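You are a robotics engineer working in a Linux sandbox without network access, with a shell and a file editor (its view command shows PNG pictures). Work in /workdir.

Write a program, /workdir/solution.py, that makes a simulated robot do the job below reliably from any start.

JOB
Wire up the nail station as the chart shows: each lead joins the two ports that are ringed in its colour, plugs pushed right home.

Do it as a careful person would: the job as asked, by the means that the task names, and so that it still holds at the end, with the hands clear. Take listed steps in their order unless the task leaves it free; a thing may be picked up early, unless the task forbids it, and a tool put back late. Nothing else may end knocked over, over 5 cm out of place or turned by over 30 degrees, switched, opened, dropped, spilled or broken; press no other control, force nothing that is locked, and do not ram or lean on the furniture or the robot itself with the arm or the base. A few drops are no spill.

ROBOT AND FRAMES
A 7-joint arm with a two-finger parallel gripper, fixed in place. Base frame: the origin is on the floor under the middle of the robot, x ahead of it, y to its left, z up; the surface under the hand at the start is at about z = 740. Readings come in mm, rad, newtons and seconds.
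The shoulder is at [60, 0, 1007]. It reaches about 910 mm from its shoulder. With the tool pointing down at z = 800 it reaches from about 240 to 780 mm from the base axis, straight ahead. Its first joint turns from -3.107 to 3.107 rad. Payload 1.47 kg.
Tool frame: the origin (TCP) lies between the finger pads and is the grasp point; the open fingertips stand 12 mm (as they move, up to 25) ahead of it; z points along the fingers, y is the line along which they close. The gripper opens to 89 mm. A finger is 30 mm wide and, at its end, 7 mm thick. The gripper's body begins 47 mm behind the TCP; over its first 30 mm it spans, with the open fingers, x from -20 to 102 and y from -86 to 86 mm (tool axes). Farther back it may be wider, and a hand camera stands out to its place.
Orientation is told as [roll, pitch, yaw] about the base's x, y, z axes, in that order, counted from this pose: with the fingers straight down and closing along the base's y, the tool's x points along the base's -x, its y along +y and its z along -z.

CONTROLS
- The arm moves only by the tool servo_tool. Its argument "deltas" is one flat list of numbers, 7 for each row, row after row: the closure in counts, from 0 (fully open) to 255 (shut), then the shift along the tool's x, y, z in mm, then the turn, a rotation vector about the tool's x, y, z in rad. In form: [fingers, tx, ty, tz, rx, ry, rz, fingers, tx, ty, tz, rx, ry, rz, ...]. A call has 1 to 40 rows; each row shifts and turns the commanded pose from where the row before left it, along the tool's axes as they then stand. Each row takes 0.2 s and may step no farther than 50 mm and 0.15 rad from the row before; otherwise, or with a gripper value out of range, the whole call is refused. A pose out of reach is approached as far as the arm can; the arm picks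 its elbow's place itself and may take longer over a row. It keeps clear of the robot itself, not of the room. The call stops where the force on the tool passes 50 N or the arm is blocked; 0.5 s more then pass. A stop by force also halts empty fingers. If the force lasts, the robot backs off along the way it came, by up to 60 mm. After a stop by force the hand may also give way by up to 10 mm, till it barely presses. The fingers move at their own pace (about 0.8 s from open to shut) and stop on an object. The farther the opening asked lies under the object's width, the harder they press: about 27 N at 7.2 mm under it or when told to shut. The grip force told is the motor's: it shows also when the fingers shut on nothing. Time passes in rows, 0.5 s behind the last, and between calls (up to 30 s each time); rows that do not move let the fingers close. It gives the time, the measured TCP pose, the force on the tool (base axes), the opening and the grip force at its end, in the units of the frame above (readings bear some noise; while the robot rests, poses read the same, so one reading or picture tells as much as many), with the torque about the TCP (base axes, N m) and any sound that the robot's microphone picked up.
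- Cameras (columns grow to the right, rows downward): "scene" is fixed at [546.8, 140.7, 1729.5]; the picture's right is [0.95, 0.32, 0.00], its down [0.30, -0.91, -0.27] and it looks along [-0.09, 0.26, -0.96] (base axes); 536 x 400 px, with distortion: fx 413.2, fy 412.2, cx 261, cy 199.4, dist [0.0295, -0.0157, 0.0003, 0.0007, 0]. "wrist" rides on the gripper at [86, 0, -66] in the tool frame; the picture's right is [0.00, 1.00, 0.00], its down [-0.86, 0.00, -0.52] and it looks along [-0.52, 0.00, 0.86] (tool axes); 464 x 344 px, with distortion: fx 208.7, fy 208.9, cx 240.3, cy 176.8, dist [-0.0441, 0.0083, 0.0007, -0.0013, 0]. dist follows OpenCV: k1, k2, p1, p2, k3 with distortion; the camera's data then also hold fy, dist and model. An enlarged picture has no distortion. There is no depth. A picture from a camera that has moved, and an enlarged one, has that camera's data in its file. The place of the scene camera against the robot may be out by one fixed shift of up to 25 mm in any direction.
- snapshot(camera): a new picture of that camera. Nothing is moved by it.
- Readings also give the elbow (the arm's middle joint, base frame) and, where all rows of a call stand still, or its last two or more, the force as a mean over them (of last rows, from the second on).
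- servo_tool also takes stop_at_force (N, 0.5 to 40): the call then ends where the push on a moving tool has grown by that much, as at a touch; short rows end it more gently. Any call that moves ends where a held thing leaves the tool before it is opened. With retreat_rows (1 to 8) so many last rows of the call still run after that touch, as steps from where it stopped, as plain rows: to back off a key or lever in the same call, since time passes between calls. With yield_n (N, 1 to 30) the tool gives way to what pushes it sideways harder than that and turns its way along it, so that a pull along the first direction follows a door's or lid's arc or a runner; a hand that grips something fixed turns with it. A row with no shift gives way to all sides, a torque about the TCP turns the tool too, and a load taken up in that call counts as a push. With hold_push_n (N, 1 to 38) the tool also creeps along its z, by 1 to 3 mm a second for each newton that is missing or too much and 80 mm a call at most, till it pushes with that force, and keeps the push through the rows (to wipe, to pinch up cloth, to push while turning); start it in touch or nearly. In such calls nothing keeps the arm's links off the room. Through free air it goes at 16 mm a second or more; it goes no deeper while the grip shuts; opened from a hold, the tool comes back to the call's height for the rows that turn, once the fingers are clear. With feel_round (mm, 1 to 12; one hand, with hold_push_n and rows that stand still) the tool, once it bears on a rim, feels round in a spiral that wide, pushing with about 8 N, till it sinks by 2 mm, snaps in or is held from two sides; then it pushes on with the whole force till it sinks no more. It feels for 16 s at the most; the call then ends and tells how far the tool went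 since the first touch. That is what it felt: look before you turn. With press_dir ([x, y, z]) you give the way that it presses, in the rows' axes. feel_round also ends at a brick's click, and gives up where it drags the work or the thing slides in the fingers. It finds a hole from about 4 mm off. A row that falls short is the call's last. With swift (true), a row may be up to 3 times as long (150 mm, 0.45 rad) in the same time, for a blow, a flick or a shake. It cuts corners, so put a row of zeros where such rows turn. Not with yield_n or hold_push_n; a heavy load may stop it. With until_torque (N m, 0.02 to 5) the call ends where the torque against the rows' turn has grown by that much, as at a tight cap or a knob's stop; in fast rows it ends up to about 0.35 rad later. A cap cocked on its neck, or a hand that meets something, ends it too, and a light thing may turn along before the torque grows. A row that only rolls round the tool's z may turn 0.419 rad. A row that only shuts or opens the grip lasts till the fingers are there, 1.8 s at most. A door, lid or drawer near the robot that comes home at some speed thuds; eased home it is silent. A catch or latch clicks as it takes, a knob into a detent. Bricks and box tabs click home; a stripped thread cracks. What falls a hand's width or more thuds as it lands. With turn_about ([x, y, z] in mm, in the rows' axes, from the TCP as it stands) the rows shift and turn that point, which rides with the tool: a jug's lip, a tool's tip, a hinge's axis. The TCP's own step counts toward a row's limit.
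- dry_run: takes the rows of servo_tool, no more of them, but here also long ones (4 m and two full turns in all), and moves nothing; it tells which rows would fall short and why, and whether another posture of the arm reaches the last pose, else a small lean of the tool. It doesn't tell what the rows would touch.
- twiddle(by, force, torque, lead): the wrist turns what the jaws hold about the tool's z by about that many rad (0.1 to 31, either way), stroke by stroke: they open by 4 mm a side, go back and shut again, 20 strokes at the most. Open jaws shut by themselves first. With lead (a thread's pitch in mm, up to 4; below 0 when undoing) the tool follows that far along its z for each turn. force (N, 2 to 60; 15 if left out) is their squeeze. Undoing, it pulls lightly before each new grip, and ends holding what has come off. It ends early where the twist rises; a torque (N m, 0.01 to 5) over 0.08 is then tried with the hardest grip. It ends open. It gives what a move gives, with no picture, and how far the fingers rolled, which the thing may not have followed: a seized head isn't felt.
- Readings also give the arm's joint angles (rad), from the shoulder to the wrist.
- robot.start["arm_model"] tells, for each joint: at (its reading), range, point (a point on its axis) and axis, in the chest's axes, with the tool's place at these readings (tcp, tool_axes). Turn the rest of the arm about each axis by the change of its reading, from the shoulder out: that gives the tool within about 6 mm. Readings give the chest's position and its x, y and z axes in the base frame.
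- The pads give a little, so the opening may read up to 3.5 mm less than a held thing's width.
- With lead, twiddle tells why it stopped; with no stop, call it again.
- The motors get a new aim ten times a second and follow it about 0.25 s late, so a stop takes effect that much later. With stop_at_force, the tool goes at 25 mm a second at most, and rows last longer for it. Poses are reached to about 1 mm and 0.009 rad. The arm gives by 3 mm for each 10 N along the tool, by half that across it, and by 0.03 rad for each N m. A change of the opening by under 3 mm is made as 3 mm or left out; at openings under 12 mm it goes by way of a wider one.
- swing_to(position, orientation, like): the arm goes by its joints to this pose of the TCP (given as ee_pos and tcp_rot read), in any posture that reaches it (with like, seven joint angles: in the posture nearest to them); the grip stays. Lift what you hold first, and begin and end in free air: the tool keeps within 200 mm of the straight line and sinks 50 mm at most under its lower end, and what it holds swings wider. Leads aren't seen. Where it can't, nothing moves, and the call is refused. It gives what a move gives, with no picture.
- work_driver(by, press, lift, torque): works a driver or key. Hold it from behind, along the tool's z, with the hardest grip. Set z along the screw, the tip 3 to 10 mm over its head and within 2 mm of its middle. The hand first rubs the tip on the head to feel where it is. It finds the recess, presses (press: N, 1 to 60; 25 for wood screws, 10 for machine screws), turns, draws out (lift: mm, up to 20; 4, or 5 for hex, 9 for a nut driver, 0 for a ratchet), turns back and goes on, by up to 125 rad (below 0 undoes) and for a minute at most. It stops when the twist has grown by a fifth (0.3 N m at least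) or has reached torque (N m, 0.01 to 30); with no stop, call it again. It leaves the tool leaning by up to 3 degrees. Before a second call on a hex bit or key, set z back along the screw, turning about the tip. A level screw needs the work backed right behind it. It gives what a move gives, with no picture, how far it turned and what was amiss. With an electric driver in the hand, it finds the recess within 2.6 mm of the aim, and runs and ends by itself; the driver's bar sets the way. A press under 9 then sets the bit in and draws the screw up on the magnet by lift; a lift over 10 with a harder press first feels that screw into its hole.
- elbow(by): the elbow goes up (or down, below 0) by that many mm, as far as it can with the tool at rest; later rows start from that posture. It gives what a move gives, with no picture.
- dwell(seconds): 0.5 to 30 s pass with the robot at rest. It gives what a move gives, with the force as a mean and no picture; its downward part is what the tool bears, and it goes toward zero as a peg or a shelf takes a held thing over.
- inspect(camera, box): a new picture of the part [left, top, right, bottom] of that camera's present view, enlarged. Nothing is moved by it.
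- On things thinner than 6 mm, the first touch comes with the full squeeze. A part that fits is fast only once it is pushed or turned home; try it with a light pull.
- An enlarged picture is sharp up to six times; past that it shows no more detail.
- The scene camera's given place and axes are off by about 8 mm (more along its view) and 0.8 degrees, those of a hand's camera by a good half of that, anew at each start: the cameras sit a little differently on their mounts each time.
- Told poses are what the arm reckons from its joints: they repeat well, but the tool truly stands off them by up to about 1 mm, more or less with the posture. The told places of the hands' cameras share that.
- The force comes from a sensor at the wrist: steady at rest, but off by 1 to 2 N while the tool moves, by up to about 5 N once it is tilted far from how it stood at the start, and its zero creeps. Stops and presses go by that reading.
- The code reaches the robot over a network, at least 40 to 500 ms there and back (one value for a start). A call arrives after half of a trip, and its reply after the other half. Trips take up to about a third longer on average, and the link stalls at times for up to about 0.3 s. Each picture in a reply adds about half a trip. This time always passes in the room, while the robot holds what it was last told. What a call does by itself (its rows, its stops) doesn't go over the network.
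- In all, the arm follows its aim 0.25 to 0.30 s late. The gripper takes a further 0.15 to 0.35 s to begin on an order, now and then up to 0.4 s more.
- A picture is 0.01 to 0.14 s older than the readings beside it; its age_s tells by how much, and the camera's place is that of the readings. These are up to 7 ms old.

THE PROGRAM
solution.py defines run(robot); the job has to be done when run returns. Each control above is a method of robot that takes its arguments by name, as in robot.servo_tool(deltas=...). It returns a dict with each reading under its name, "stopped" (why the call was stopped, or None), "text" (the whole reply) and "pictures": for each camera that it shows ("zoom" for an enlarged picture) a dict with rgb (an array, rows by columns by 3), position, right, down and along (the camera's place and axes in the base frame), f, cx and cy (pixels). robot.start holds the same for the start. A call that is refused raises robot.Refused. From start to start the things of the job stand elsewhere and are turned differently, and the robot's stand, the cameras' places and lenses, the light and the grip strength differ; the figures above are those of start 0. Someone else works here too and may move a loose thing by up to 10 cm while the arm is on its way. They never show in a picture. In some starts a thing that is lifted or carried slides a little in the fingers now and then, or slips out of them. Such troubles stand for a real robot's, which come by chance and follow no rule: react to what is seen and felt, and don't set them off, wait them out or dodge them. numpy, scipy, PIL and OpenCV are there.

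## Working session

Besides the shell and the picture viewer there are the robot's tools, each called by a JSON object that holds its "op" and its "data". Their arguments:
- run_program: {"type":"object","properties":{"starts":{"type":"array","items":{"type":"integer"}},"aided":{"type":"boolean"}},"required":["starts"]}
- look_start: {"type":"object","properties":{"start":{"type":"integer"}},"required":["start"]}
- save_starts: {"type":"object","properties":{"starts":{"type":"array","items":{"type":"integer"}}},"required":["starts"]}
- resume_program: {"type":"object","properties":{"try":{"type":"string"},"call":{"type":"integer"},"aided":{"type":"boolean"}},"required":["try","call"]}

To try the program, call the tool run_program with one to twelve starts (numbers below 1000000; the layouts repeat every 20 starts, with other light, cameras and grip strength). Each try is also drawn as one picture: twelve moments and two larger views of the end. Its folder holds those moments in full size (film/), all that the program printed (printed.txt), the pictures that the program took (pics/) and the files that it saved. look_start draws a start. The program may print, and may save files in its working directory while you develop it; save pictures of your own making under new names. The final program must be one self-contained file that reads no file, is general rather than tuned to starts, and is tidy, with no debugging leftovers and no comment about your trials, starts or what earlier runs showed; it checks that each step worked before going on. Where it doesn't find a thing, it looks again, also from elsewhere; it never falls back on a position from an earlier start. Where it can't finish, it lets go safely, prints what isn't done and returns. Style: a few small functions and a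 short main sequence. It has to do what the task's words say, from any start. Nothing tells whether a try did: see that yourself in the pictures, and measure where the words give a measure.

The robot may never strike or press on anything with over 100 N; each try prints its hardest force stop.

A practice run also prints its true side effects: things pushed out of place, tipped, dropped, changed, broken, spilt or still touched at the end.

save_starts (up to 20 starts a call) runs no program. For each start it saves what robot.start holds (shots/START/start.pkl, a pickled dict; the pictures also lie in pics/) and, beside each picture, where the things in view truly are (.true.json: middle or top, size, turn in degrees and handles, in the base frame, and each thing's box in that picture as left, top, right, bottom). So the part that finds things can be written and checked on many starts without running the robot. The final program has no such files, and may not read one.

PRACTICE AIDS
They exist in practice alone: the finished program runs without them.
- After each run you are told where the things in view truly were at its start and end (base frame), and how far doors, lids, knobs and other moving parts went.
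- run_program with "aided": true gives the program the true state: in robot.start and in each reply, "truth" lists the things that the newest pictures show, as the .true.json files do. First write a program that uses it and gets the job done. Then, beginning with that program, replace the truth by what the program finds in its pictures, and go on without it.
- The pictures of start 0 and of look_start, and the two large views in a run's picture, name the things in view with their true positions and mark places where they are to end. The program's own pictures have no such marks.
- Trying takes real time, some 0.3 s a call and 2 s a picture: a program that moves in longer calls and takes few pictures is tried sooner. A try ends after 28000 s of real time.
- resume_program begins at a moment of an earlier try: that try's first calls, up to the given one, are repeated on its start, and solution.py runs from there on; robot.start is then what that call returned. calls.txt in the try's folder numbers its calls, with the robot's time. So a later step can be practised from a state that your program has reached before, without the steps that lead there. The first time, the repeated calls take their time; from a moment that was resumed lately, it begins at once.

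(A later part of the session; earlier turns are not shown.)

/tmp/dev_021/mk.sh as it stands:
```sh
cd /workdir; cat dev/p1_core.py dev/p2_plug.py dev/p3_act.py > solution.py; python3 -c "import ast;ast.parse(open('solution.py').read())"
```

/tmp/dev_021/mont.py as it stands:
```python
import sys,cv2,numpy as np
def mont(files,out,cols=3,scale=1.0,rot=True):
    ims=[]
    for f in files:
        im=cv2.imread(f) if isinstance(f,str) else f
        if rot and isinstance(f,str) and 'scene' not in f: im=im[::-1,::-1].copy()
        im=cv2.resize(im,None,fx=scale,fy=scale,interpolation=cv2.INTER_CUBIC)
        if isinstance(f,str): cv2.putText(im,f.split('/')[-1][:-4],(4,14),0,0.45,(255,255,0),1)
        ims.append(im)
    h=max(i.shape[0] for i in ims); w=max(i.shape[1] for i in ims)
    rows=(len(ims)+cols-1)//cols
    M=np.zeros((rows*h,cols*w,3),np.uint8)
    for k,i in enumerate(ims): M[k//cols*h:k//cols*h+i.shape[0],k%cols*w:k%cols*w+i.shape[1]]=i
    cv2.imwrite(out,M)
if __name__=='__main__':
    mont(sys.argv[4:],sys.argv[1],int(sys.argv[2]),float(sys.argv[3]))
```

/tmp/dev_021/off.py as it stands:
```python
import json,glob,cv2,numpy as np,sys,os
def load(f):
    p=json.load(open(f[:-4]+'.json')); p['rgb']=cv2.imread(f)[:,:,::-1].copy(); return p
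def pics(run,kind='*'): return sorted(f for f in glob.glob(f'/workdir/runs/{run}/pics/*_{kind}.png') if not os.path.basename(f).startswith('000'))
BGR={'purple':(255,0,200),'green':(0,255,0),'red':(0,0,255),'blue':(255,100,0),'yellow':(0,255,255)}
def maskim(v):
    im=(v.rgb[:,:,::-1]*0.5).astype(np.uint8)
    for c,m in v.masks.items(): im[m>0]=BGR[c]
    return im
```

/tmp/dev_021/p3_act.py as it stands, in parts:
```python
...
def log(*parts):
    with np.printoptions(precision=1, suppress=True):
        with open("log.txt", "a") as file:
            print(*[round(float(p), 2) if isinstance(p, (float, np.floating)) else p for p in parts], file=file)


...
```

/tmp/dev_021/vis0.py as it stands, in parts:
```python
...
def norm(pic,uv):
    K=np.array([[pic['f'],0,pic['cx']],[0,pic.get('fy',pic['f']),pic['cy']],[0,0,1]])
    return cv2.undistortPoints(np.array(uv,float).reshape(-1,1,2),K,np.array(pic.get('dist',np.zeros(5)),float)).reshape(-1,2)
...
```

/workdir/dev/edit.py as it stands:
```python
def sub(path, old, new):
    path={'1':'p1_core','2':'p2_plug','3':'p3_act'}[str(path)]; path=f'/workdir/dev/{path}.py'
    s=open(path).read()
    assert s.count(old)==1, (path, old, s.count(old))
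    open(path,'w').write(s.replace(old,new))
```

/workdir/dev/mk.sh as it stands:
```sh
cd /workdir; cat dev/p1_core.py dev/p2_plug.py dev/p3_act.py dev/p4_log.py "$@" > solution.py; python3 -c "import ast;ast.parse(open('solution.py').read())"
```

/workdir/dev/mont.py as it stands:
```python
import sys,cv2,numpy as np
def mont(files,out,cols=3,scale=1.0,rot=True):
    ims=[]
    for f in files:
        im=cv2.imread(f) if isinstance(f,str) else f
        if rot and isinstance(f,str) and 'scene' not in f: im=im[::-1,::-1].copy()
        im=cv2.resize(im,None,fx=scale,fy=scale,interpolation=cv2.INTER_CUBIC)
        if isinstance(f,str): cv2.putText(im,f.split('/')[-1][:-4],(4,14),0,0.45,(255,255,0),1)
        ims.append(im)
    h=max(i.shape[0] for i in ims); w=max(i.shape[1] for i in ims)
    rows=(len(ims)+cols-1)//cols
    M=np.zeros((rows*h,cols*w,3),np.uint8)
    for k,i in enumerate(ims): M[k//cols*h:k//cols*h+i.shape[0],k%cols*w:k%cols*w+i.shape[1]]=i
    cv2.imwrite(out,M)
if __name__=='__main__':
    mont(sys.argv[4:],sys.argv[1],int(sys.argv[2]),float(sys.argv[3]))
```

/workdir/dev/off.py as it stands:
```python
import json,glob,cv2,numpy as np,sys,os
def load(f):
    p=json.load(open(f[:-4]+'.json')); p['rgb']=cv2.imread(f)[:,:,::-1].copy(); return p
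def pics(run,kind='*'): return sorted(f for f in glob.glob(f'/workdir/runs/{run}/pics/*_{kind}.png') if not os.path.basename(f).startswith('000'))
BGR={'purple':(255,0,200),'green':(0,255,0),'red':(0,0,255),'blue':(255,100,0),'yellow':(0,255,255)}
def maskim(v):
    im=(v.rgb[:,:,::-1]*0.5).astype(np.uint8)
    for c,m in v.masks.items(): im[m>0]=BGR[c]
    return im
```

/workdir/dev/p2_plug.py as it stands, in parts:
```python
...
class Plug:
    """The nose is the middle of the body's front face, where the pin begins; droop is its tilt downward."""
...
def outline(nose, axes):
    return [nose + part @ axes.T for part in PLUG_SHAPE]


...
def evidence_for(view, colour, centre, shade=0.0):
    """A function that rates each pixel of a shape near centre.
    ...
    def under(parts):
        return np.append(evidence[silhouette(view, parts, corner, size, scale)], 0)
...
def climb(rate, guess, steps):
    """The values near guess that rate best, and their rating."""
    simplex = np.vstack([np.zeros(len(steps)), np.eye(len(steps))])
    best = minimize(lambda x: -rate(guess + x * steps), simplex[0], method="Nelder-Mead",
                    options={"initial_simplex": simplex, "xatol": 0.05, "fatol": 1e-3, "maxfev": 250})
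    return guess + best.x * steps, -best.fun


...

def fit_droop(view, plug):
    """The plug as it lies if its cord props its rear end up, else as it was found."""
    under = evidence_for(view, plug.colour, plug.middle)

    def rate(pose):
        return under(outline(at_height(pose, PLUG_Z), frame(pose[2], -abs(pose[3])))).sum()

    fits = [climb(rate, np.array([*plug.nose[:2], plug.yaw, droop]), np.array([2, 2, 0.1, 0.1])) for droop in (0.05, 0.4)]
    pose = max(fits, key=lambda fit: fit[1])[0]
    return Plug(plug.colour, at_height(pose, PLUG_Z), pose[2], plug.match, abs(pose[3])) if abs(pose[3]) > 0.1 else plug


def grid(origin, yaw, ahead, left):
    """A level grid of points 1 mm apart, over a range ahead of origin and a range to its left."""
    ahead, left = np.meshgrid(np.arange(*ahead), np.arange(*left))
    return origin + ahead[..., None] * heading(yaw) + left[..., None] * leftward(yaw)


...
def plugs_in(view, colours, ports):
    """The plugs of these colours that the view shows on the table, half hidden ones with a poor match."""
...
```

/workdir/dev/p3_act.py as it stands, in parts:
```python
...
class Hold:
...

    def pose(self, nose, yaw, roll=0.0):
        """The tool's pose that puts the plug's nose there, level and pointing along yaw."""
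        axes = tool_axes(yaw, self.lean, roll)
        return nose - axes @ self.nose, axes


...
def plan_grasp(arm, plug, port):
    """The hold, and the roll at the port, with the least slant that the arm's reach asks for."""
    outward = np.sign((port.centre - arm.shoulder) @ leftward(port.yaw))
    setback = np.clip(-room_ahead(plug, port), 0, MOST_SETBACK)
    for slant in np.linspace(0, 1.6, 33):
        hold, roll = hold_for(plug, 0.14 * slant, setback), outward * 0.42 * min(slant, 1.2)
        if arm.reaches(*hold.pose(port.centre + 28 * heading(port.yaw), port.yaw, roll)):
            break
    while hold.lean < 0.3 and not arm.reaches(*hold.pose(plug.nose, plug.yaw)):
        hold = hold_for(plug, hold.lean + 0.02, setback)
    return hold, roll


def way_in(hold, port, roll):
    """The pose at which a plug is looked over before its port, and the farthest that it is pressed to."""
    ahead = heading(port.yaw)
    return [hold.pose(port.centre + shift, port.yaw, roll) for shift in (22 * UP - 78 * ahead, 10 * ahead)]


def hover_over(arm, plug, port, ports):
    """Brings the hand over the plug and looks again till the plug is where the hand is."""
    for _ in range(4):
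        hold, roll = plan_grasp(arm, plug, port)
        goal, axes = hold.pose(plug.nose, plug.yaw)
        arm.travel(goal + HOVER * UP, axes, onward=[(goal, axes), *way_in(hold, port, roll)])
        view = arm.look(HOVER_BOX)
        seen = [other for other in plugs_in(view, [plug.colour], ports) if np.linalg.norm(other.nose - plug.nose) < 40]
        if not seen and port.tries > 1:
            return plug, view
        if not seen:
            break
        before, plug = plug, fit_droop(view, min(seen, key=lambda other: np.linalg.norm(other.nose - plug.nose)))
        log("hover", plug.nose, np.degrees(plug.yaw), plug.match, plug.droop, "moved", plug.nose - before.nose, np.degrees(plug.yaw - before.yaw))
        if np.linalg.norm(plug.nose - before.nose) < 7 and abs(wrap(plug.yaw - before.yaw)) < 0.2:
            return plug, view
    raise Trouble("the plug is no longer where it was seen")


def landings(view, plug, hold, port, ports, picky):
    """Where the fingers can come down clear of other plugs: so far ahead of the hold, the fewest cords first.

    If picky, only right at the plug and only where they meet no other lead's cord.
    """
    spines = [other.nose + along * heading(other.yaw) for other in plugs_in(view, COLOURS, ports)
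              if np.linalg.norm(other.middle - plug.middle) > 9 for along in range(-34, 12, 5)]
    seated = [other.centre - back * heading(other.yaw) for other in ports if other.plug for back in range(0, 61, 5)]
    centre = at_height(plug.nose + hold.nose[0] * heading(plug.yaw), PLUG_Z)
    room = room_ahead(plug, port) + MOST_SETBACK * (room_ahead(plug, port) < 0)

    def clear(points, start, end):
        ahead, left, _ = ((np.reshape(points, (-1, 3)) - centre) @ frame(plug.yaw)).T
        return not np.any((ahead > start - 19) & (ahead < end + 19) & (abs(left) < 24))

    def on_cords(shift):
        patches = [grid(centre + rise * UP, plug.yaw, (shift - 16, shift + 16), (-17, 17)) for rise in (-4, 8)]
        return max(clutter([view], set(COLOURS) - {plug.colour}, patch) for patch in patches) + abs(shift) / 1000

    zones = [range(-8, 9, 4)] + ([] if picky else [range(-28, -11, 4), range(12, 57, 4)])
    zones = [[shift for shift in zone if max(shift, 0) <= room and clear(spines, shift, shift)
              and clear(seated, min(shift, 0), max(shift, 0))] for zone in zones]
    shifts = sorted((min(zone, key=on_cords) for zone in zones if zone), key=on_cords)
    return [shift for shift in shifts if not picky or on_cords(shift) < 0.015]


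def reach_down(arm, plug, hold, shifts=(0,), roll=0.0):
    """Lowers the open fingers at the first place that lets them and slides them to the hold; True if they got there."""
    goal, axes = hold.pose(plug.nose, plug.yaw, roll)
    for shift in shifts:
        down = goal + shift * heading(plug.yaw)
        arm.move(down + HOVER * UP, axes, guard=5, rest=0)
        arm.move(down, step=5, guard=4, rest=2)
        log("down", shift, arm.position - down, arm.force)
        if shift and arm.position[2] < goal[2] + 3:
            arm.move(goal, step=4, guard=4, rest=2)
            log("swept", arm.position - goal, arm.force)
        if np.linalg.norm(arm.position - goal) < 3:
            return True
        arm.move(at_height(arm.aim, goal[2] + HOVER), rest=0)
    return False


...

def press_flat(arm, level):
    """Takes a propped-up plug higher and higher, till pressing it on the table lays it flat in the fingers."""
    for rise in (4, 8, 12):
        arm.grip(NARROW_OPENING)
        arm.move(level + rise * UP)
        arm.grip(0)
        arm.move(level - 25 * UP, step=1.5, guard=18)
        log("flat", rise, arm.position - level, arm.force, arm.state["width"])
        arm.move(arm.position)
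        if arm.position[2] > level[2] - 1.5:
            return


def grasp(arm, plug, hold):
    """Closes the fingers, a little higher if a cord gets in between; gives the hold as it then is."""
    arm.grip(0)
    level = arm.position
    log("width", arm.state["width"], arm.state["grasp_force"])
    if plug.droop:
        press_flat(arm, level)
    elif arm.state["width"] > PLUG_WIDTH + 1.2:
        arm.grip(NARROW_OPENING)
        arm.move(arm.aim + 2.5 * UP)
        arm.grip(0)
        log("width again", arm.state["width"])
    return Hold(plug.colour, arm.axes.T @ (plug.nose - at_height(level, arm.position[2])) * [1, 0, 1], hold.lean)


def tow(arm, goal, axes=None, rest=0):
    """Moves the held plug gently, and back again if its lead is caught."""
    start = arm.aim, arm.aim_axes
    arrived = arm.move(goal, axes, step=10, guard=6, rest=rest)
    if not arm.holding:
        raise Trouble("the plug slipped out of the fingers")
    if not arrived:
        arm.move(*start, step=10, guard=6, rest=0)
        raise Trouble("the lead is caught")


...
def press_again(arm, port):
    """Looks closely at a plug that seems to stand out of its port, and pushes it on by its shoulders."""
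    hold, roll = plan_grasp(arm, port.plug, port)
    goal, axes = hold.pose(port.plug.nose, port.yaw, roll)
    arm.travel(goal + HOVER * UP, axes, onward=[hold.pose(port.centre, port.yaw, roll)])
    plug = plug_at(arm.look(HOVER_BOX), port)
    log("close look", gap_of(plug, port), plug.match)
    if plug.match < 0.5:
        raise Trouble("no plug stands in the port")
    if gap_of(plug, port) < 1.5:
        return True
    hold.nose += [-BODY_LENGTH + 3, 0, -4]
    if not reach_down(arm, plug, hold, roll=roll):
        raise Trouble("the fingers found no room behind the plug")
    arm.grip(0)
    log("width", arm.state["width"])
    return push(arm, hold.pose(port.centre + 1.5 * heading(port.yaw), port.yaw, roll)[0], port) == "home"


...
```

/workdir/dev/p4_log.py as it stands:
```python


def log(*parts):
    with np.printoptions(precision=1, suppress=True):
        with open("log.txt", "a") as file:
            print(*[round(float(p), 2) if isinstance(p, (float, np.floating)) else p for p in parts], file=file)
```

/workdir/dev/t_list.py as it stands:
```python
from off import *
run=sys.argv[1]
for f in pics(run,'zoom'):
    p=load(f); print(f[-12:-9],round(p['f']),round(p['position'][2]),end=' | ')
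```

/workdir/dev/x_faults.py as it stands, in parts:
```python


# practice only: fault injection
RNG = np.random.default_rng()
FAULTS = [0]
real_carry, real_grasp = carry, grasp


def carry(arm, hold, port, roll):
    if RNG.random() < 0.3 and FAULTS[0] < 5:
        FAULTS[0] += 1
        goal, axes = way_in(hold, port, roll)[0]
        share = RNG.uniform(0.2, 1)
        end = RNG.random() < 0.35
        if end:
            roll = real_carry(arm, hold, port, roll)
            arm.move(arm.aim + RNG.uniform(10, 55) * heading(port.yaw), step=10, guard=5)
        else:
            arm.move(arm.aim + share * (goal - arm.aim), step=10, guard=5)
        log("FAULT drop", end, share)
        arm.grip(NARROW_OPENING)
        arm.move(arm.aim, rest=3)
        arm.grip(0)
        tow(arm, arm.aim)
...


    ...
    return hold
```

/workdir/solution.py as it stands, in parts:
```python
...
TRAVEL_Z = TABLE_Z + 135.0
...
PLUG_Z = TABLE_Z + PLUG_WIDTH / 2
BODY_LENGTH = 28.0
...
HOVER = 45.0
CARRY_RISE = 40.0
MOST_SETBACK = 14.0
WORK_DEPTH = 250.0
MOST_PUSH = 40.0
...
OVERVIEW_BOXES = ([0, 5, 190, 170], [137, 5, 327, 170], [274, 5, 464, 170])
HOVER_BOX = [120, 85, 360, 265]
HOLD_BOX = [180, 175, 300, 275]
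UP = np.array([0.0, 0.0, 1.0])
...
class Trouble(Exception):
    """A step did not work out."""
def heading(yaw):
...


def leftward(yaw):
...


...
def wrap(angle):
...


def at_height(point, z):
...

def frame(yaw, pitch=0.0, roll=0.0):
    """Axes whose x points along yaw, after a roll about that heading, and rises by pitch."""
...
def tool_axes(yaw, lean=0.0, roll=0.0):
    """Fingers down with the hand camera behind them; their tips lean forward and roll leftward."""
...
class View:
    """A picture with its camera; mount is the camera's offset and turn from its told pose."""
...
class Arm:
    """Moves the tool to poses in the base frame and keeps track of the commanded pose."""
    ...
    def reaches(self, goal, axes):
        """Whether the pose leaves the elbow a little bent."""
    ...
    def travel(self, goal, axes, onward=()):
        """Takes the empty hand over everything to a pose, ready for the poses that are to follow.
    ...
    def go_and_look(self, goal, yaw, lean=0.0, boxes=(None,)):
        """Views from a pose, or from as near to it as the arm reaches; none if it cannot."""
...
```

{"op": "resume_program", "data": {"try": "022_start44", "call": 689, "aided": true}}

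```text
start 44: the program ran to its end; ended at 1688 s after 408 calls; force stops 0; side effects: none; picture: runs/023_start44/film.png
truly, at the start (base frame, mm): purple lead middle [271.0, 506.0, 743.0]; purple plug middle [303.0, 613.0, 746.0], turned -37.0 degrees; purple plug middle [366.0, 566.0, 746.0], turned -37.0 degrees; green lead middle [330.0, 336.0, 743.0]; green plug middle [367.0, 442.0, 746.0], turned -40.0 degrees; green plug middle [427.0, 392.0, 746.0], turned -40.0 degrees; red lead middle [500.0, 258.0, 743.0]; red plug middle [497.0, 370.0, 746.0], turned -19.0 degrees; red plug middle [571.0, 345.0, 746.0], turned -19.0 degrees; blue lead middle [602.0, 181.0, 743.0]; blue plug middle [637.0, 289.0, 746.0], turned -38.0 degrees; blue plug middle [698.0, 242.0, 747.0], turned -38.0 degrees; yellow lead middle [655.0, 145.0, 744.0]; yellow plug middle [745.0, 215.0, 746.0], turned -73.0 degrees; yellow plug middle [769.0, 141.0, 746.0], turned -72.0 degrees
truly, at the end (base frame, mm): purple lead middle [337.0, 501.0, 751.0]; purple plug middle [327.0, 645.0, 766.0], turned -44.0 degrees; purple plug middle [481.0, 491.0, 766.0], turned -46.0 degrees; green lead middle [385.0, 443.0, 752.0]; green plug middle [405.0, 568.0, 766.0], turned -45.0 degrees; green plug middle [511.0, 462.0, 766.0], turned -45.0 degrees; red lead middle [491.0, 335.0, 752.0]; red plug middle [541.0, 432.0, 766.0], turned -45.0 degrees; red plug middle [589.0, 384.0, 766.0], turned -45.0 degrees; blue lead middle [587.0, 241.0, 755.0]; blue plug middle [620.0, 356.0, 766.0], turned -45.0 degrees; blue plug middle [707.0, 269.0, 766.0], turned -45.0 degrees; yellow lead middle [636.0, 152.0, 754.0]; yellow plug middle [611.0, 240.0, 756.0], turned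 -33.0 degrees; yellow plug middle [777.0, 198.0, 766.0], turned -46.0 degrees
A try with a yellow plug was given up: the plug has slid in the fingers.
A try with a yellow plug was given up: it is hemmed in by other leads.
A try with a yellow plug was given up: the plug has slid in the fingers.
A try with a yellow plug was given up: the plug is no longer where it was seen.
A try with a yellow plug was given up: the plug is no longer where it was seen.
A try with a yellow plug was given up: the plug is no longer where it was seen.
A try with a yellow plug was given up: the plug is no longer where it was seen.
A try with a yellow plug was given up: the plug is no longer where it was seen.
A try with a yellow plug was given up: the plug is no longer where it was seen.
A try with a yellow plug was given up: the plug is no longer where it was seen.
A try with a yellow plug was given up: the plug is no longer where it was seen.
A try with a yellow plug was given up: the plug is no longer where it was seen.
done 9 [1, 1, 1, 1, 1, 1, 1, 1, 12, 1]
```

```bash
cd /workdir && grep -vE "^seats|^costs|^mount|^slant" runs/023_start44/log.txt | cut -c1-175 | head -64; cd dev;  python3 t_list.py 023_start44 | tr '|' '\n' | awk '$3<1000' | head -20 | xargs -n3 | tr '\n' ';'
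```

```text
overview 0 115 1 [('y', -119, -73, 28, 0.71)]
MOVE yellow 125 try 1 t 1137.3
hover [602.9 284.6 746.5] 62.06 0.7 0.42 moved [-0.5 -2.   0. ] -11.01
draw plan 2 -0.62 [111.3 130.2 118.4 142.5]
down 0 [ 0.5 -0.1  0.2] [ 0.3 -0.5 -0.7]
width 16.5 27.8
  stopped: stopped in row 9: the force on the tool changed by as much as was asked; the commanded pose now lies on the row's line, as far along as the tool got [ 0.3 -0.4 -0.2
flat 4 [0.5 0.6 3. ] [ 0.3 -0.4 -0.2] 13.2
carry 0.0 -0.0
hold [-19.3   0.   26.7] 0.0 slid 3.5 match 0.44 0.52 pose [590.1, 265.9, 814.4] [-0.004, 0.0, 0.787] droop 0.4
set down 1.0 [-0.3 -0.2 -0. ]
TROUBLE yellow the plug has slid in the fingers
overview 0 115 1 [('y', -229, -88, -25, 0.52)]
overview 180 80 1 [('y', -229, -88, -25, 0.52)]
overview -180 80 1 [('y', -228, -89, -41, 0.76)]
MOVE yellow 125 try 2 t 1202.2
hover [669.6 197.4 746.5] 6.86 0.59 0.27 moved [-0.2 -0.3  0. ] 2.5
draw plan 10 0.05 [119.2 163.4 193.7 238.5]
  stopped: stopped in row 11: the force on the tool changed by as much as was asked; the commanded pose now lies on the row's line, as far along as the tool got [-0.1 -0.9  1.
  cord [ 0.5 -0.2  5.2] 0.0 [ 0.2 -0.4 -0.3]
  drawn [-0.3  0.   5. ] 0.0 [ 0.2 -0.4 -0.9]
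TROUBLE yellow it is hemmed in by other leads
overview 0 115 1 [('y', -233, -87, -24, 0.44)]
overview 180 80 1 [('y', -233, -87, -24, 0.44)]
overview -180 80 1 [('y', -233, -87, -39, 0.76)]
MOVE yellow 125 try 3 t 1244.1
hover [674.6 196.2 746.5] 7.78 0.61 0.16 moved [0.5 0.2 0. ] 1.87
draw plan 13 -0.52 [116.9 161.6 195.2 180.6]
down 40 [ 0.   0.2 -0.1] [ 0.3 -0.4 -0.9]
swept [ 0.1 -0.   0.1] [ 0.4 -0.5 -0.8]
width 12.8 27.5
  stopped: stopped in row 9: the force on the tool changed by as much as was asked; the commanded pose now lies on the row's line, as far along as the tool got [-0.4 -0.5  0.2
flat 4 [0.8 0.2 3.9] [-0.4 -0.5  0.2] 13.2
carry 0.0 -0.0
hold [-19.2  -0.   27.2] 0.0 slid 1.5 match 0.41 0.41 pose [590.3, 264.9, 814.7] [-0.002, -0.002, 0.787] droop 0.4
set down 1.0 [-0.1  0.5 -0.1]
TROUBLE yellow the plug has slid in the fingers
overview 0 115 1 [('y', -159, -87, 12, 0.53)]
overview 180 80 1 [('y', -159, -90, 40, 0.74)]
MOVE yellow 125 try 4 t 1301.2
hover [622.9 247.2 746.5] 0.32 0.54 0.0 moved [2.6 0.7 0. ] -84.54
hover [623.5 248.8 746.5] 68.94 0.6 0.0 moved [0.6 1.6 0. ] 68.62
hover [623.6 248.3 746.5] 8.09 0.58 0.0 moved [ 0.2 -0.6  0. ] -60.85
hover [623.6 249.5 746.5] 64.84 0.55 0.0 moved [-0.   1.3  0. ] 56.75
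TROUBLE yellow the plug is no longer where it was seen
overview 0 115 1 [('y', -158, -87, 13, 0.51)]
overview 180 80 1 [('y', -160, -89, 39, 0.75)]
MOVE yellow 125 try 5 t 1343.7
hover [622.4 247.  746.5] 0.13 0.48 0.0 moved [1.5 1.  0. ] -83.96
hover [623.4 249.1 746.5] 69.91 0.6 0.0 moved [1.  2.1 0. ] 69.78
hover [623.4 247.6 746.5] 6.87 0.59 0.0 moved [ 0.  -1.5  0. ] -63.04
hover [623.2 249.7 746.5] 67.34 0.55 0.0 moved [-0.2  2.   0. ] 60.47
TROUBLE yellow the plug is no longer where it was seen
overview 0 115 1 [('y', -159, -87, 12, 0.5)]
overview 180 80 1 [('y', -159, -89, 41, 0.75)]
MOVE yellow 125 try 6 t 1386.2
hover [622.5 247.3 746.5] 0.78 0.51 0.0 moved [2.  0.8 0. ] -85.1
hover [623.1 249.3 746.5] 70.74 0.59 0.0 moved [0.6 2.  0. ] 69.96
hover [623.5 248.3 746.5] 7.26 0.61 0.0 moved [ 0.4 -1.1  0. ] -63.47
hover [623.7 249.9 746.5] 65.17 0.56 0.0 moved [0.3 1.6 0. ] 57.9
TROUBLE yellow the plug is no longer where it was seen
overview 0 115 1 [('y', -158, -87, 13, 0.51)]
overview 180 80 1 [('y', -160, -89, 40, 0.75)]
MOVE yellow 125 try 7 t 1428.7
007 394 881;012 394 881;017 394 881;022 394 881;039 394 880;044 394 880;049 394 880;054 394 881;072 394 881;077 394 880;082 394 881;087 394 880;104 394 881;109 394 881;114 394 881;120 394 881;137 394 881;142 394 880;147 394 881;152 394 881;
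```

```bash
cd /workdir && ls runs/023_start44/pics | grep png | head -30 | xargs; ls runs/023_start44/film; ls runs/023_start44/pics/*.true.json 2>/dev/null | head -2; cd dev; python3 t_list.py 023_start44 | tr '|' '\n' | awk '$3<1000' | tail -22 | xargs -n3 | tr '\n' ';'
```

```text
1001_zoom.png 1002_zoom.png 1003_zoom.png 1007_zoom.png 1012_zoom.png 1017_zoom.png 1022_zoom.png 1028_zoom.png 1029_zoom.png 1030_zoom.png 1033_zoom.png 1034_zoom.png 1035_zoom.png 1039_zoom.png 1044_zoom.png 1049_zoom.png 1054_zoom.png 1061_zoom.png 1062_zoom.png 1063_zoom.png 1066_zoom.png 1067_zoom.png 1068_zoom.png 1072_zoom.png 1077_zoom.png 1082_zoom.png 1087_zoom.png 1093_zoom.png 1094_zoom.png 1095_zoom.png
00_0s.png
01_47s.png
02_100s.png
03_162s.png
04_256s.png
05_396s.png
06_606s.png
07_747s.png
08_918s.png
09_1130s.png
10_1393s.png
11_1688s.png
769 394 880;782 717 880;809 394 881;840 394 881;855 717 880;876 394 880;881 394 880;886 394 881;892 394 881;909 394 881;914 394 881;919 394 881;924 394 880;942 394 881;947 394 880;952 394 881;957 394 880;974 394 881;979 394 881;984 394 881;989 394 881;
```

View /workdir/runs/023_start44/film.png

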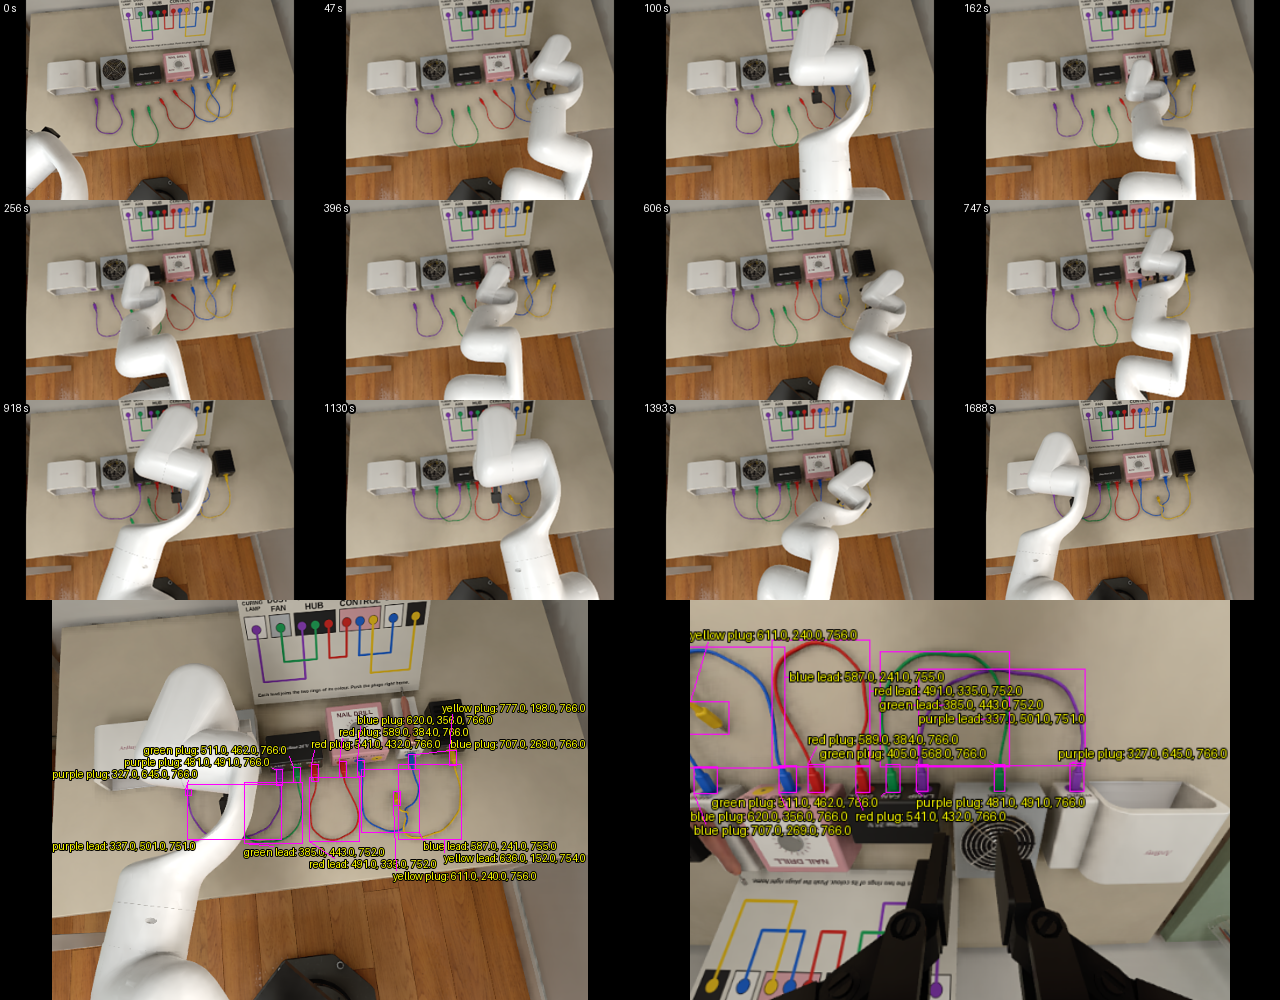

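```bash
cd /workdir && P=runs/023_start44/pics; python3 dev/mont.py v/a.png 3 0.8 $P/782_zoom.png $P/809_zoom.png $P/855_zoom.png $P/876_zoom.png $P/881_zoom.png $P/1003_zoom.png && grep -E "^MOVE|^hover|FAULT" runs/022_start44/log.txt | grep -A2 -E "MOVE (blue|yellow)" | cut -c1-90 | head -24
```

```text
MOVE blue 206 try 1 t 39.2
hover [706.3 250.8 746.5] 53.01 0.86 moved [-0.   0.1  0. ] 0.93
MOVE purple -330 try 1 t 99.8
--
MOVE blue 82 try 1 t 322.6
hover [644.2 298.6 746.5] 53.5 0.85 moved [-0.2  0.3  0. ] 0.72
MOVE red 40 try 2 t 383.2
--
MOVE yellow 125 try 1 t 538.6
hover [757.5 217.3 746.5] 15.99 0.88 moved [ 1.1 -1.3  0. ] -0.35
FAULT hold [-2.3  0.  -1.5]
MOVE yellow 306 try 1 t 582.9
hover [743.4 144.1 746.5] 15.59 0.86 moved [ 1.  -0.5  0. ] 0.5
FAULT hold [-4.   0.   2.6]
MOVE yellow 125 try 2 t 694.3
hover [642.7 245.7 746.5] 39.97 0.83 moved [1.6 0.7 0. ] -8.06
MOVE yellow 125 try 3 t 751.9
hover [604.5 288.8 746.5] 61.21 0.74 moved [0.4 1.4 0. ] -11.01
FAULT drop False 1.0
--
MOVE yellow 125 try 4 t 972.5
hover [617.3 282.  746.5] 50.02 0.71 moved [1.1 1.5 0. ] -13.2
hover [616.8 281.3 746.5] 56.1 0.72 moved [-0.5 -0.7  0. ] 6.08
--
```

View /workdir/v/a.png

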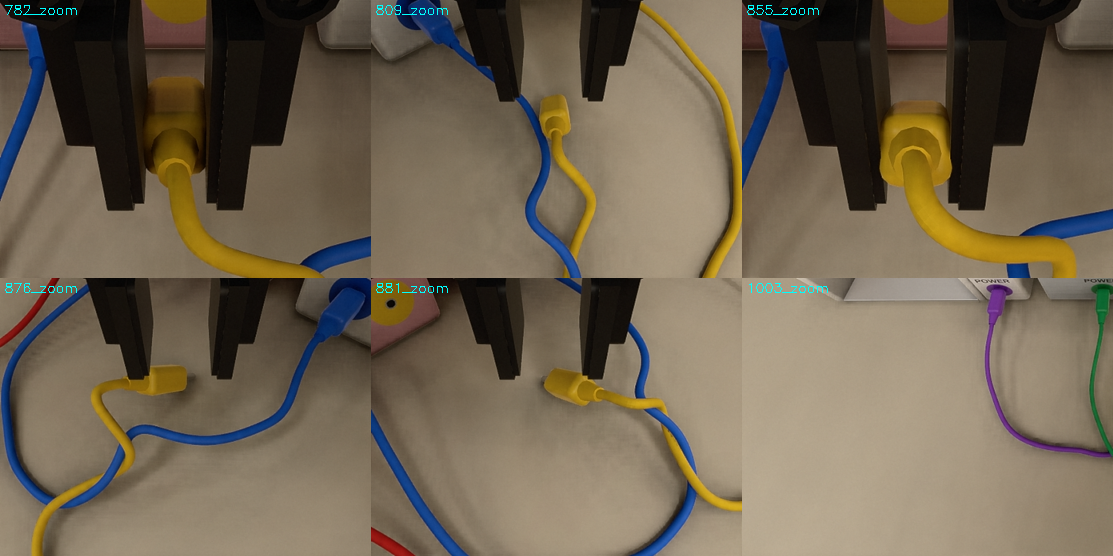

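```bash
cd /workdir/dev && python3 - <<'EOF'
from edit import sub
sub(1,'HOVER_BOX = [120, 85, 360, 265]','SIDE_BOX = [100, 30, 380, 230]\nHOVER_BOX = [120, 85, 360, 265]')
sub(1,'MOST_SETBACK = 14.0','MOST_SETBACK = 14.0\nMOST_LEAN = 0.3')
s=open('p2_plug.py').read()
i=s.index('def fit_droop'); j=s.index('def grid(')
s=s[:i]+'''def fit_propped(views, plug):
    """The plug as views from several sides show it, if a cord props it up; None if it lies flat."""
    evidence = [evidence_for(view, plug.colour, plug.middle) for view in views]

    def placed(pose):
        axes = frame(pose[3], -pose[4])
        return pose[:3] + BODY_LENGTH / 2 * axes[:, 0], axes

    def rate(pose):
        return sum(under(outline(*placed(pose))).sum() for under in evidence)

    centre, steps = plug.nose - BODY_LENGTH / 2 * heading(plug.yaw), np.array([2, 2, 2, 0.15, 0.15])
    guesses = [np.append(centre + 14 * droop * UP, [plug.yaw + skew, droop])
               for skew, droop in ((0, 0), (-0.5, 0.5), (0.5, 0.5))]
    pose = max((climb(rate, climb(rate, guess, steps)[0], steps) for guess in guesses), key=lambda fit: fit[1])[0]
    log("propped?", len(views), placed(pose)[0], pose[2] - PLUG_Z, np.degrees(pose[3:]), rate(pose) / rate(guesses[0]))
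    if abs(pose[4]) < 0.1 and pose[2] < PLUG_Z + 3:
        return None
    return Plug(plug.colour, placed(pose)[0], pose[3], plug.match, pose[4])


'''+s[j:]
open('p2_plug.py','w').write(s)

s=open('p3_act.py').read()
i=s.index('def press_flat'); j=s.index('def tow(')
old=open('old21/p3_act.py').read()
s=s[:i]+old[old.index('def grasp('):old.index('def tow(')]+s[j:]
i=s.index('def hover_over'); j=s.index('def landings')
s=s[:i]+'''def look_down_on(arm, plug, port):
    hold, roll = plan_grasp(arm, plug, port)
    goal, axes = hold.taking(plug)
    arm.travel(goal + HOVER * UP, axes, onward=[(goal, axes), *way_in(hold, port, roll)])
    return arm.look(HOVER_BOX)


def side_views(arm, plug, port):
    spots = [plug.middle + 20 * heading(port.yaw) + side * leftward(port.yaw) for side in (-80, 80)]
    return [view for spot in spots for view in arm.go_and_look(at_height(spot, TRAVEL_Z), port.yaw, boxes=[SIDE_BOX])]


def hover_over(arm, plug, port, ports):
    """Brings the hand over the plug and looks again till the plug is where the hand is.

    After a first try it is also looked at from both sides, as it may not lie flat.
    """
    sides = side_views(arm, plug, port) if port.tries > 1 else []
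    propped = fit_propped(sides, plug) if len(sides) == 2 else None
    if propped:
        view = look_down_on(arm, propped, port)
        return fit_propped(sides + [view], propped) or propped, view
    for _ in range(4):
        view = look_down_on(arm, plug, port)
        seen = [other for other in plugs_in(view, [plug.colour], ports) if np.linalg.norm(other.nose - plug.nose) < 40]
        if not seen and sides:
            return plug, view
        if not seen:
            break
        before, plug = plug, min(seen, key=lambda other: np.linalg.norm(other.nose - plug.nose))
        log("hover", plug.nose, np.degrees(plug.yaw), plug.match, "moved", plug.nose - before.nose, np.degrees(plug.yaw - before.yaw))
        turned = abs(wrap(plug.yaw - before.yaw))
        if turned > 0.1 and not sides:
            break
        if turned < 0.2 and np.linalg.norm(plug.nose - before.nose) < 7:
            return plug, view
    raise Trouble("it does not lie as it seemed to from afar")


'''+s[j:]
open('p3_act.py','w').write(s)
sub(3,'''    def pose(self, nose, yaw, roll=0.0):
        """The tool's pose that puts the plug's nose there, level and pointing along yaw."""
        axes = tool_axes(yaw, self.lean, roll)
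        return nose - axes @ self.nose, axes
''','''    def pose(self, nose, yaw, roll=0.0, droop=0.0):
        """The tool's pose that puts the plug's nose there, pointing along yaw."""
        axes = tool_axes(yaw, max(self.lean - droop, -MOST_LEAN), roll)
        return nose - axes @ self.nose, axes

    def taking(self, plug, roll=0.0):
        return self.pose(plug.nose, plug.yaw, roll, plug.droop)
''')
sub(3,'''    while hold.lean < 0.3 and not arm.reaches(*hold.pose(plug.nose, plug.yaw)):''','''    while hold.lean < MOST_LEAN and (plug.droop - hold.lean > MOST_LEAN or not arm.reaches(*hold.taking(plug))):''')
sub(3,'''    goal, axes = hold.pose(plug.nose, plug.yaw, roll)
    for shift''','''    goal, axes = hold.taking(plug, roll)
    for shift''')
sub(3,'hold.pose(port.plug.nose, port.yaw, roll)','hold.taking(port.plug, roll)')
open('x_truth.py','w').write('''

real_look = Arm.look


def look(self, box=None):
    if box is None:
        return real_look(self)
    reply = self.robot.inspect(camera="wrist", box=box)
    things = reply.get("truth") or []
    things = things["things"] if isinstance(things, dict) else things
    if box in (HOVER_BOX, HOLD_BOX):
        for t in things:
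            if t["name"].endswith("plug") and np.linalg.norm((t["centre"] - self.position)[:2]) < 25:
                log("  truth", t["name"], t["centre"], t["yaw"] + 90, t["tilt"])
    return View(reply["pictures"]["zoom"], self.mount)


Arm.look = look
''')
EOF
cd .. && python3 dev/mkres.py 022_start44 dev/x_truth.py && python3 -m pyflakes solution.py; awk '$2>688 && $2<695' runs/022_start44/calls.txt
```

```text
419 689.0 s servo_tool
420 690.3 s servo_tool
421 690.7 s dry_run
422 694.3 s servo_tool
423 694.6 s inspect
python3.13: No module named pyflakes
```

{"op": "resume_program", "data": {"try": "022_start44", "call": 689, "aided": true}}

```text
start 44: the program ran to its end; ended at 1223 s after 67 calls; force stops 0; side effects: none; picture: runs/024_start44/film.png
truly, at the start (base frame, mm): purple lead middle [271.0, 506.0, 743.0]; purple plug middle [303.0, 613.0, 746.0], turned -37.0 degrees; purple plug middle [366.0, 566.0, 746.0], turned -37.0 degrees; green lead middle [330.0, 336.0, 743.0]; green plug middle [367.0, 442.0, 746.0], turned -40.0 degrees; green plug middle [427.0, 392.0, 746.0], turned -40.0 degrees; red lead middle [500.0, 258.0, 743.0]; red plug middle [497.0, 370.0, 746.0], turned -19.0 degrees; red plug middle [571.0, 345.0, 746.0], turned -19.0 degrees; blue lead middle [602.0, 181.0, 743.0]; blue plug middle [637.0, 289.0, 746.0], turned -38.0 degrees; blue plug middle [698.0, 242.0, 747.0], turned -38.0 degrees; yellow lead middle [655.0, 145.0, 744.0]; yellow plug middle [745.0, 215.0, 746.0], turned -73.0 degrees; yellow plug middle [769.0, 141.0, 746.0], turned -72.0 degrees
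truly, at the end (base frame, mm): purple lead middle [337.0, 501.0, 751.0]; purple plug middle [327.0, 645.0, 766.0], turned -44.0 degrees; purple plug middle [481.0, 491.0, 766.0], turned -46.0 degrees; green lead middle [385.0, 443.0, 752.0]; green plug middle [405.0, 568.0, 766.0], turned -45.0 degrees; green plug middle [511.0, 462.0, 766.0], turned -45.0 degrees; red lead middle [489.0, 336.0, 752.0]; red plug middle [541.0, 432.0, 766.0], turned -45.0 degrees; red plug middle [589.0, 384.0, 766.0], turned -45.0 degrees; blue lead middle [590.0, 270.0, 752.0]; blue plug middle [620.0, 356.0, 766.0], turned -45.0 degrees; blue plug middle [707.0, 269.0, 766.0], turned -45.0 degrees; yellow lead middle [643.0, 198.0, 753.0]; yellow plug middle [649.0, 326.0, 766.0], turned -46.0 degrees; yellow plug middle [777.0, 198.0, 766.0], turned -46.0 degrees
A try with a yellow plug was given up: it does not lie as it seemed to from afar.
done 10 [1, 1, 1, 1, 1, 1, 1, 1, 2, 1]
```

```bash
cd /workdir && grep -vE "^seats|^costs|^mount|^overview" runs/024_start44/log.txt | cut -c1-150
```

```text
MOVE yellow 125 try 1 t 1137.3
  truth yellow plug [597.0, 275.0, 752.0] 71.0 67
hover [604.3 287.7 746.5] 58.67 0.7 moved [0.9 1.4 0. ] -13.89
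TROUBLE yellow it does not lie as it seemed to from afar
MOVE yellow 125 try 2 t 1157.8
propped? 2 [603.  283.8 746.4] 5.99 [62.3 25.6] 1.76
  truth yellow plug [597.0, 275.0, 752.0] 71.0 67
propped? 3 [602.8 284.  747. ] 6.24 [62.9 24.1] 1.76
draw plan 2 -0.67 [111.5 129.8 118.4 141.9]
slant 0.14 -0.0 room 71.1 j7 2.65 landings [0] elbow [277.0, 124.1, 1168.8]
down 0 [-0.2  0.7  0.3] [ 0.4 -0.6 -0.6]
width 13.5 27.6
carry 0.0 -0.0
  truth yellow plug [596.0, 269.0, 788.0] 44.0 91
hold [-18.9  -0.   28.3] 0.14 slid 0.0 match 0.78 0.78 pose [588.1, 262.2, 813.7] [0.0, -0.134, 0.785] droop 0.0
ready [-0.2  0.1  0.3] [ 0.  -0.7 -0.9]
  push 2.6 gap 10.7 [ 1.6 -0.2] [1.7 0.6] [-32. -17.] [-8.   0.2]  13.5
  push 4.0 gap 9.6 [1.4 0. ] [ 0.3 -0.7] [-14. -20.] [-7.7 -0. ]  13.5
  push 4.2 gap 7.5 [1.6 0.3] [-0.6 -1.7] [-31.  -8.] [-7.9 -0.3]  13.5
  push 4.4 gap 6.5 [ 2.  -0.2] [-0.2 -1.6] [ 9. -8.] [-8.2 -0.4]  13.5
  push 7.6 gap 5.9 [ 2.  -0.1] [-0.5 -1.3] [ -5. -14.] [-8.  -0.8]  13.5
  push 9.4 gap 5.3 [ 2.1 -0.2] [-0.7 -1.9] [-38.  -2.] [-7.8 -1.1]  13.5
  push 12.6 gap 4.5 [2.1 0.1] [-0.2 -0.7] [-63.  18.] [-7.6 -1.1]  13.5
  push 15.4 gap 4.5 [ 1.9 -0.2] [-0.8 -0.6] [31. 19.] [-8.2 -0.9]  13.5
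  push 12.5 gap 1.5 [2.  0.1] [-1.  -2.5] [32.  6.] [-8.  -0.7] snap 13.5
  push 13.2 gap 0.0 [1.8 0.1] [-0.9 -2.6] [46.  8.] [-7.9 -0.7]  13.5
  push 17.1 gap -0.4 [1.8 0.5] [-1.1 -0.8] [-45.  72.] [-7.1 -0.5]  13.5
```

{"op": "resume_program", "data": {"try": "023_start44", "call": 895, "aided": true}}

```text
start 44: the program ran to its end; ended at 1526 s after 74 calls; force stops 0; side effects: none; picture: runs/025_start44/film.png
truly, at the start (base frame, mm): purple lead middle [271.0, 506.0, 743.0]; purple plug middle [303.0, 613.0, 746.0], turned -37.0 degrees; purple plug middle [366.0, 566.0, 746.0], turned -37.0 degrees; green lead middle [330.0, 336.0, 743.0]; green plug middle [367.0, 442.0, 746.0], turned -40.0 degrees; green plug middle [427.0, 392.0, 746.0], turned -40.0 degrees; red lead middle [500.0, 258.0, 743.0]; red plug middle [497.0, 370.0, 746.0], turned -19.0 degrees; red plug middle [571.0, 345.0, 746.0], turned -19.0 degrees; blue lead middle [602.0, 181.0, 743.0]; blue plug middle [637.0, 289.0, 746.0], turned -38.0 degrees; blue plug middle [698.0, 242.0, 747.0], turned -38.0 degrees; yellow lead middle [655.0, 145.0, 744.0]; yellow plug middle [745.0, 215.0, 746.0], turned -73.0 degrees; yellow plug middle [769.0, 141.0, 746.0], turned -72.0 degrees
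truly, at the end (base frame, mm): purple lead middle [337.0, 501.0, 751.0]; purple plug middle [327.0, 645.0, 766.0], turned -44.0 degrees; purple plug middle [481.0, 491.0, 766.0], turned -46.0 degrees; green lead middle [385.0, 443.0, 752.0]; green plug middle [405.0, 568.0, 766.0], turned -45.0 degrees; green plug middle [511.0, 462.0, 766.0], turned -45.0 degrees; red lead middle [489.0, 336.0, 752.0]; red plug middle [541.0, 432.0, 766.0], turned -45.0 degrees; red plug middle [589.0, 384.0, 766.0], turned -45.0 degrees; blue lead middle [588.0, 273.0, 751.0]; blue plug middle [620.0, 356.0, 766.0], turned -45.0 degrees; blue plug middle [707.0, 269.0, 766.0], turned -45.0 degrees; yellow lead middle [642.0, 201.0, 752.0]; yellow plug middle [650.0, 326.0, 766.0], turned -46.0 degrees; yellow plug middle [777.0, 198.0, 766.0], turned -46.0 degrees
A try with a yellow plug was given up: it does not lie as it seemed to from afar.
done 10 [1, 1, 1, 1, 1, 1, 1, 1, 2, 1]
```

```bash
cd /workdir && grep -vE "^seats|^costs|^mount|^overview|push" runs/025_start44/log.txt | cut -c1-150 | tail -14; sh dev/mk.sh dev/x_faults.py dev/x_truth.py
```

```text
hover [622.5 247.1 746.5] 0.35 0.56 moved [1.9 1.2 0. ] -84.41
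TROUBLE yellow it does not lie as it seemed to from afar
MOVE yellow 125 try 2 t 1456.0
propped? 2 [618.4 245.6 748.3] 10.44 [38.4 38.3] -1.83
  truth yellow plug [611.0, 240.0, 756.0] 57.0 53
propped? 3 [618.3 245.7 748.3] 10.43 [38.7 37.9] 4.99
draw plan 2 0.05 [129.2 177.  145.2 192.9]
slant 0.3 -0.0 room 91.26 j7 2.54 landings [0] elbow [256.1, 201.2, 1107.8]
down 0 [-0.1 -0.1 -0.5] [ 0.5 -0.7 -0.7]
width 13.5 27.8
carry 0.0 -0.0
  truth yellow plug [595.0, 269.0, 787.0] 43.0 92
hold [-18.1  -0.   31.7] 0.3 slid 1.5 match 0.8 0.81 pose [585.0, 260.0, 812.3] [-0.004, -0.3, 0.789] droop 0.0
ready [-0.7  0.1  0.5] [ 0.2 -0.4 -0.3]
```

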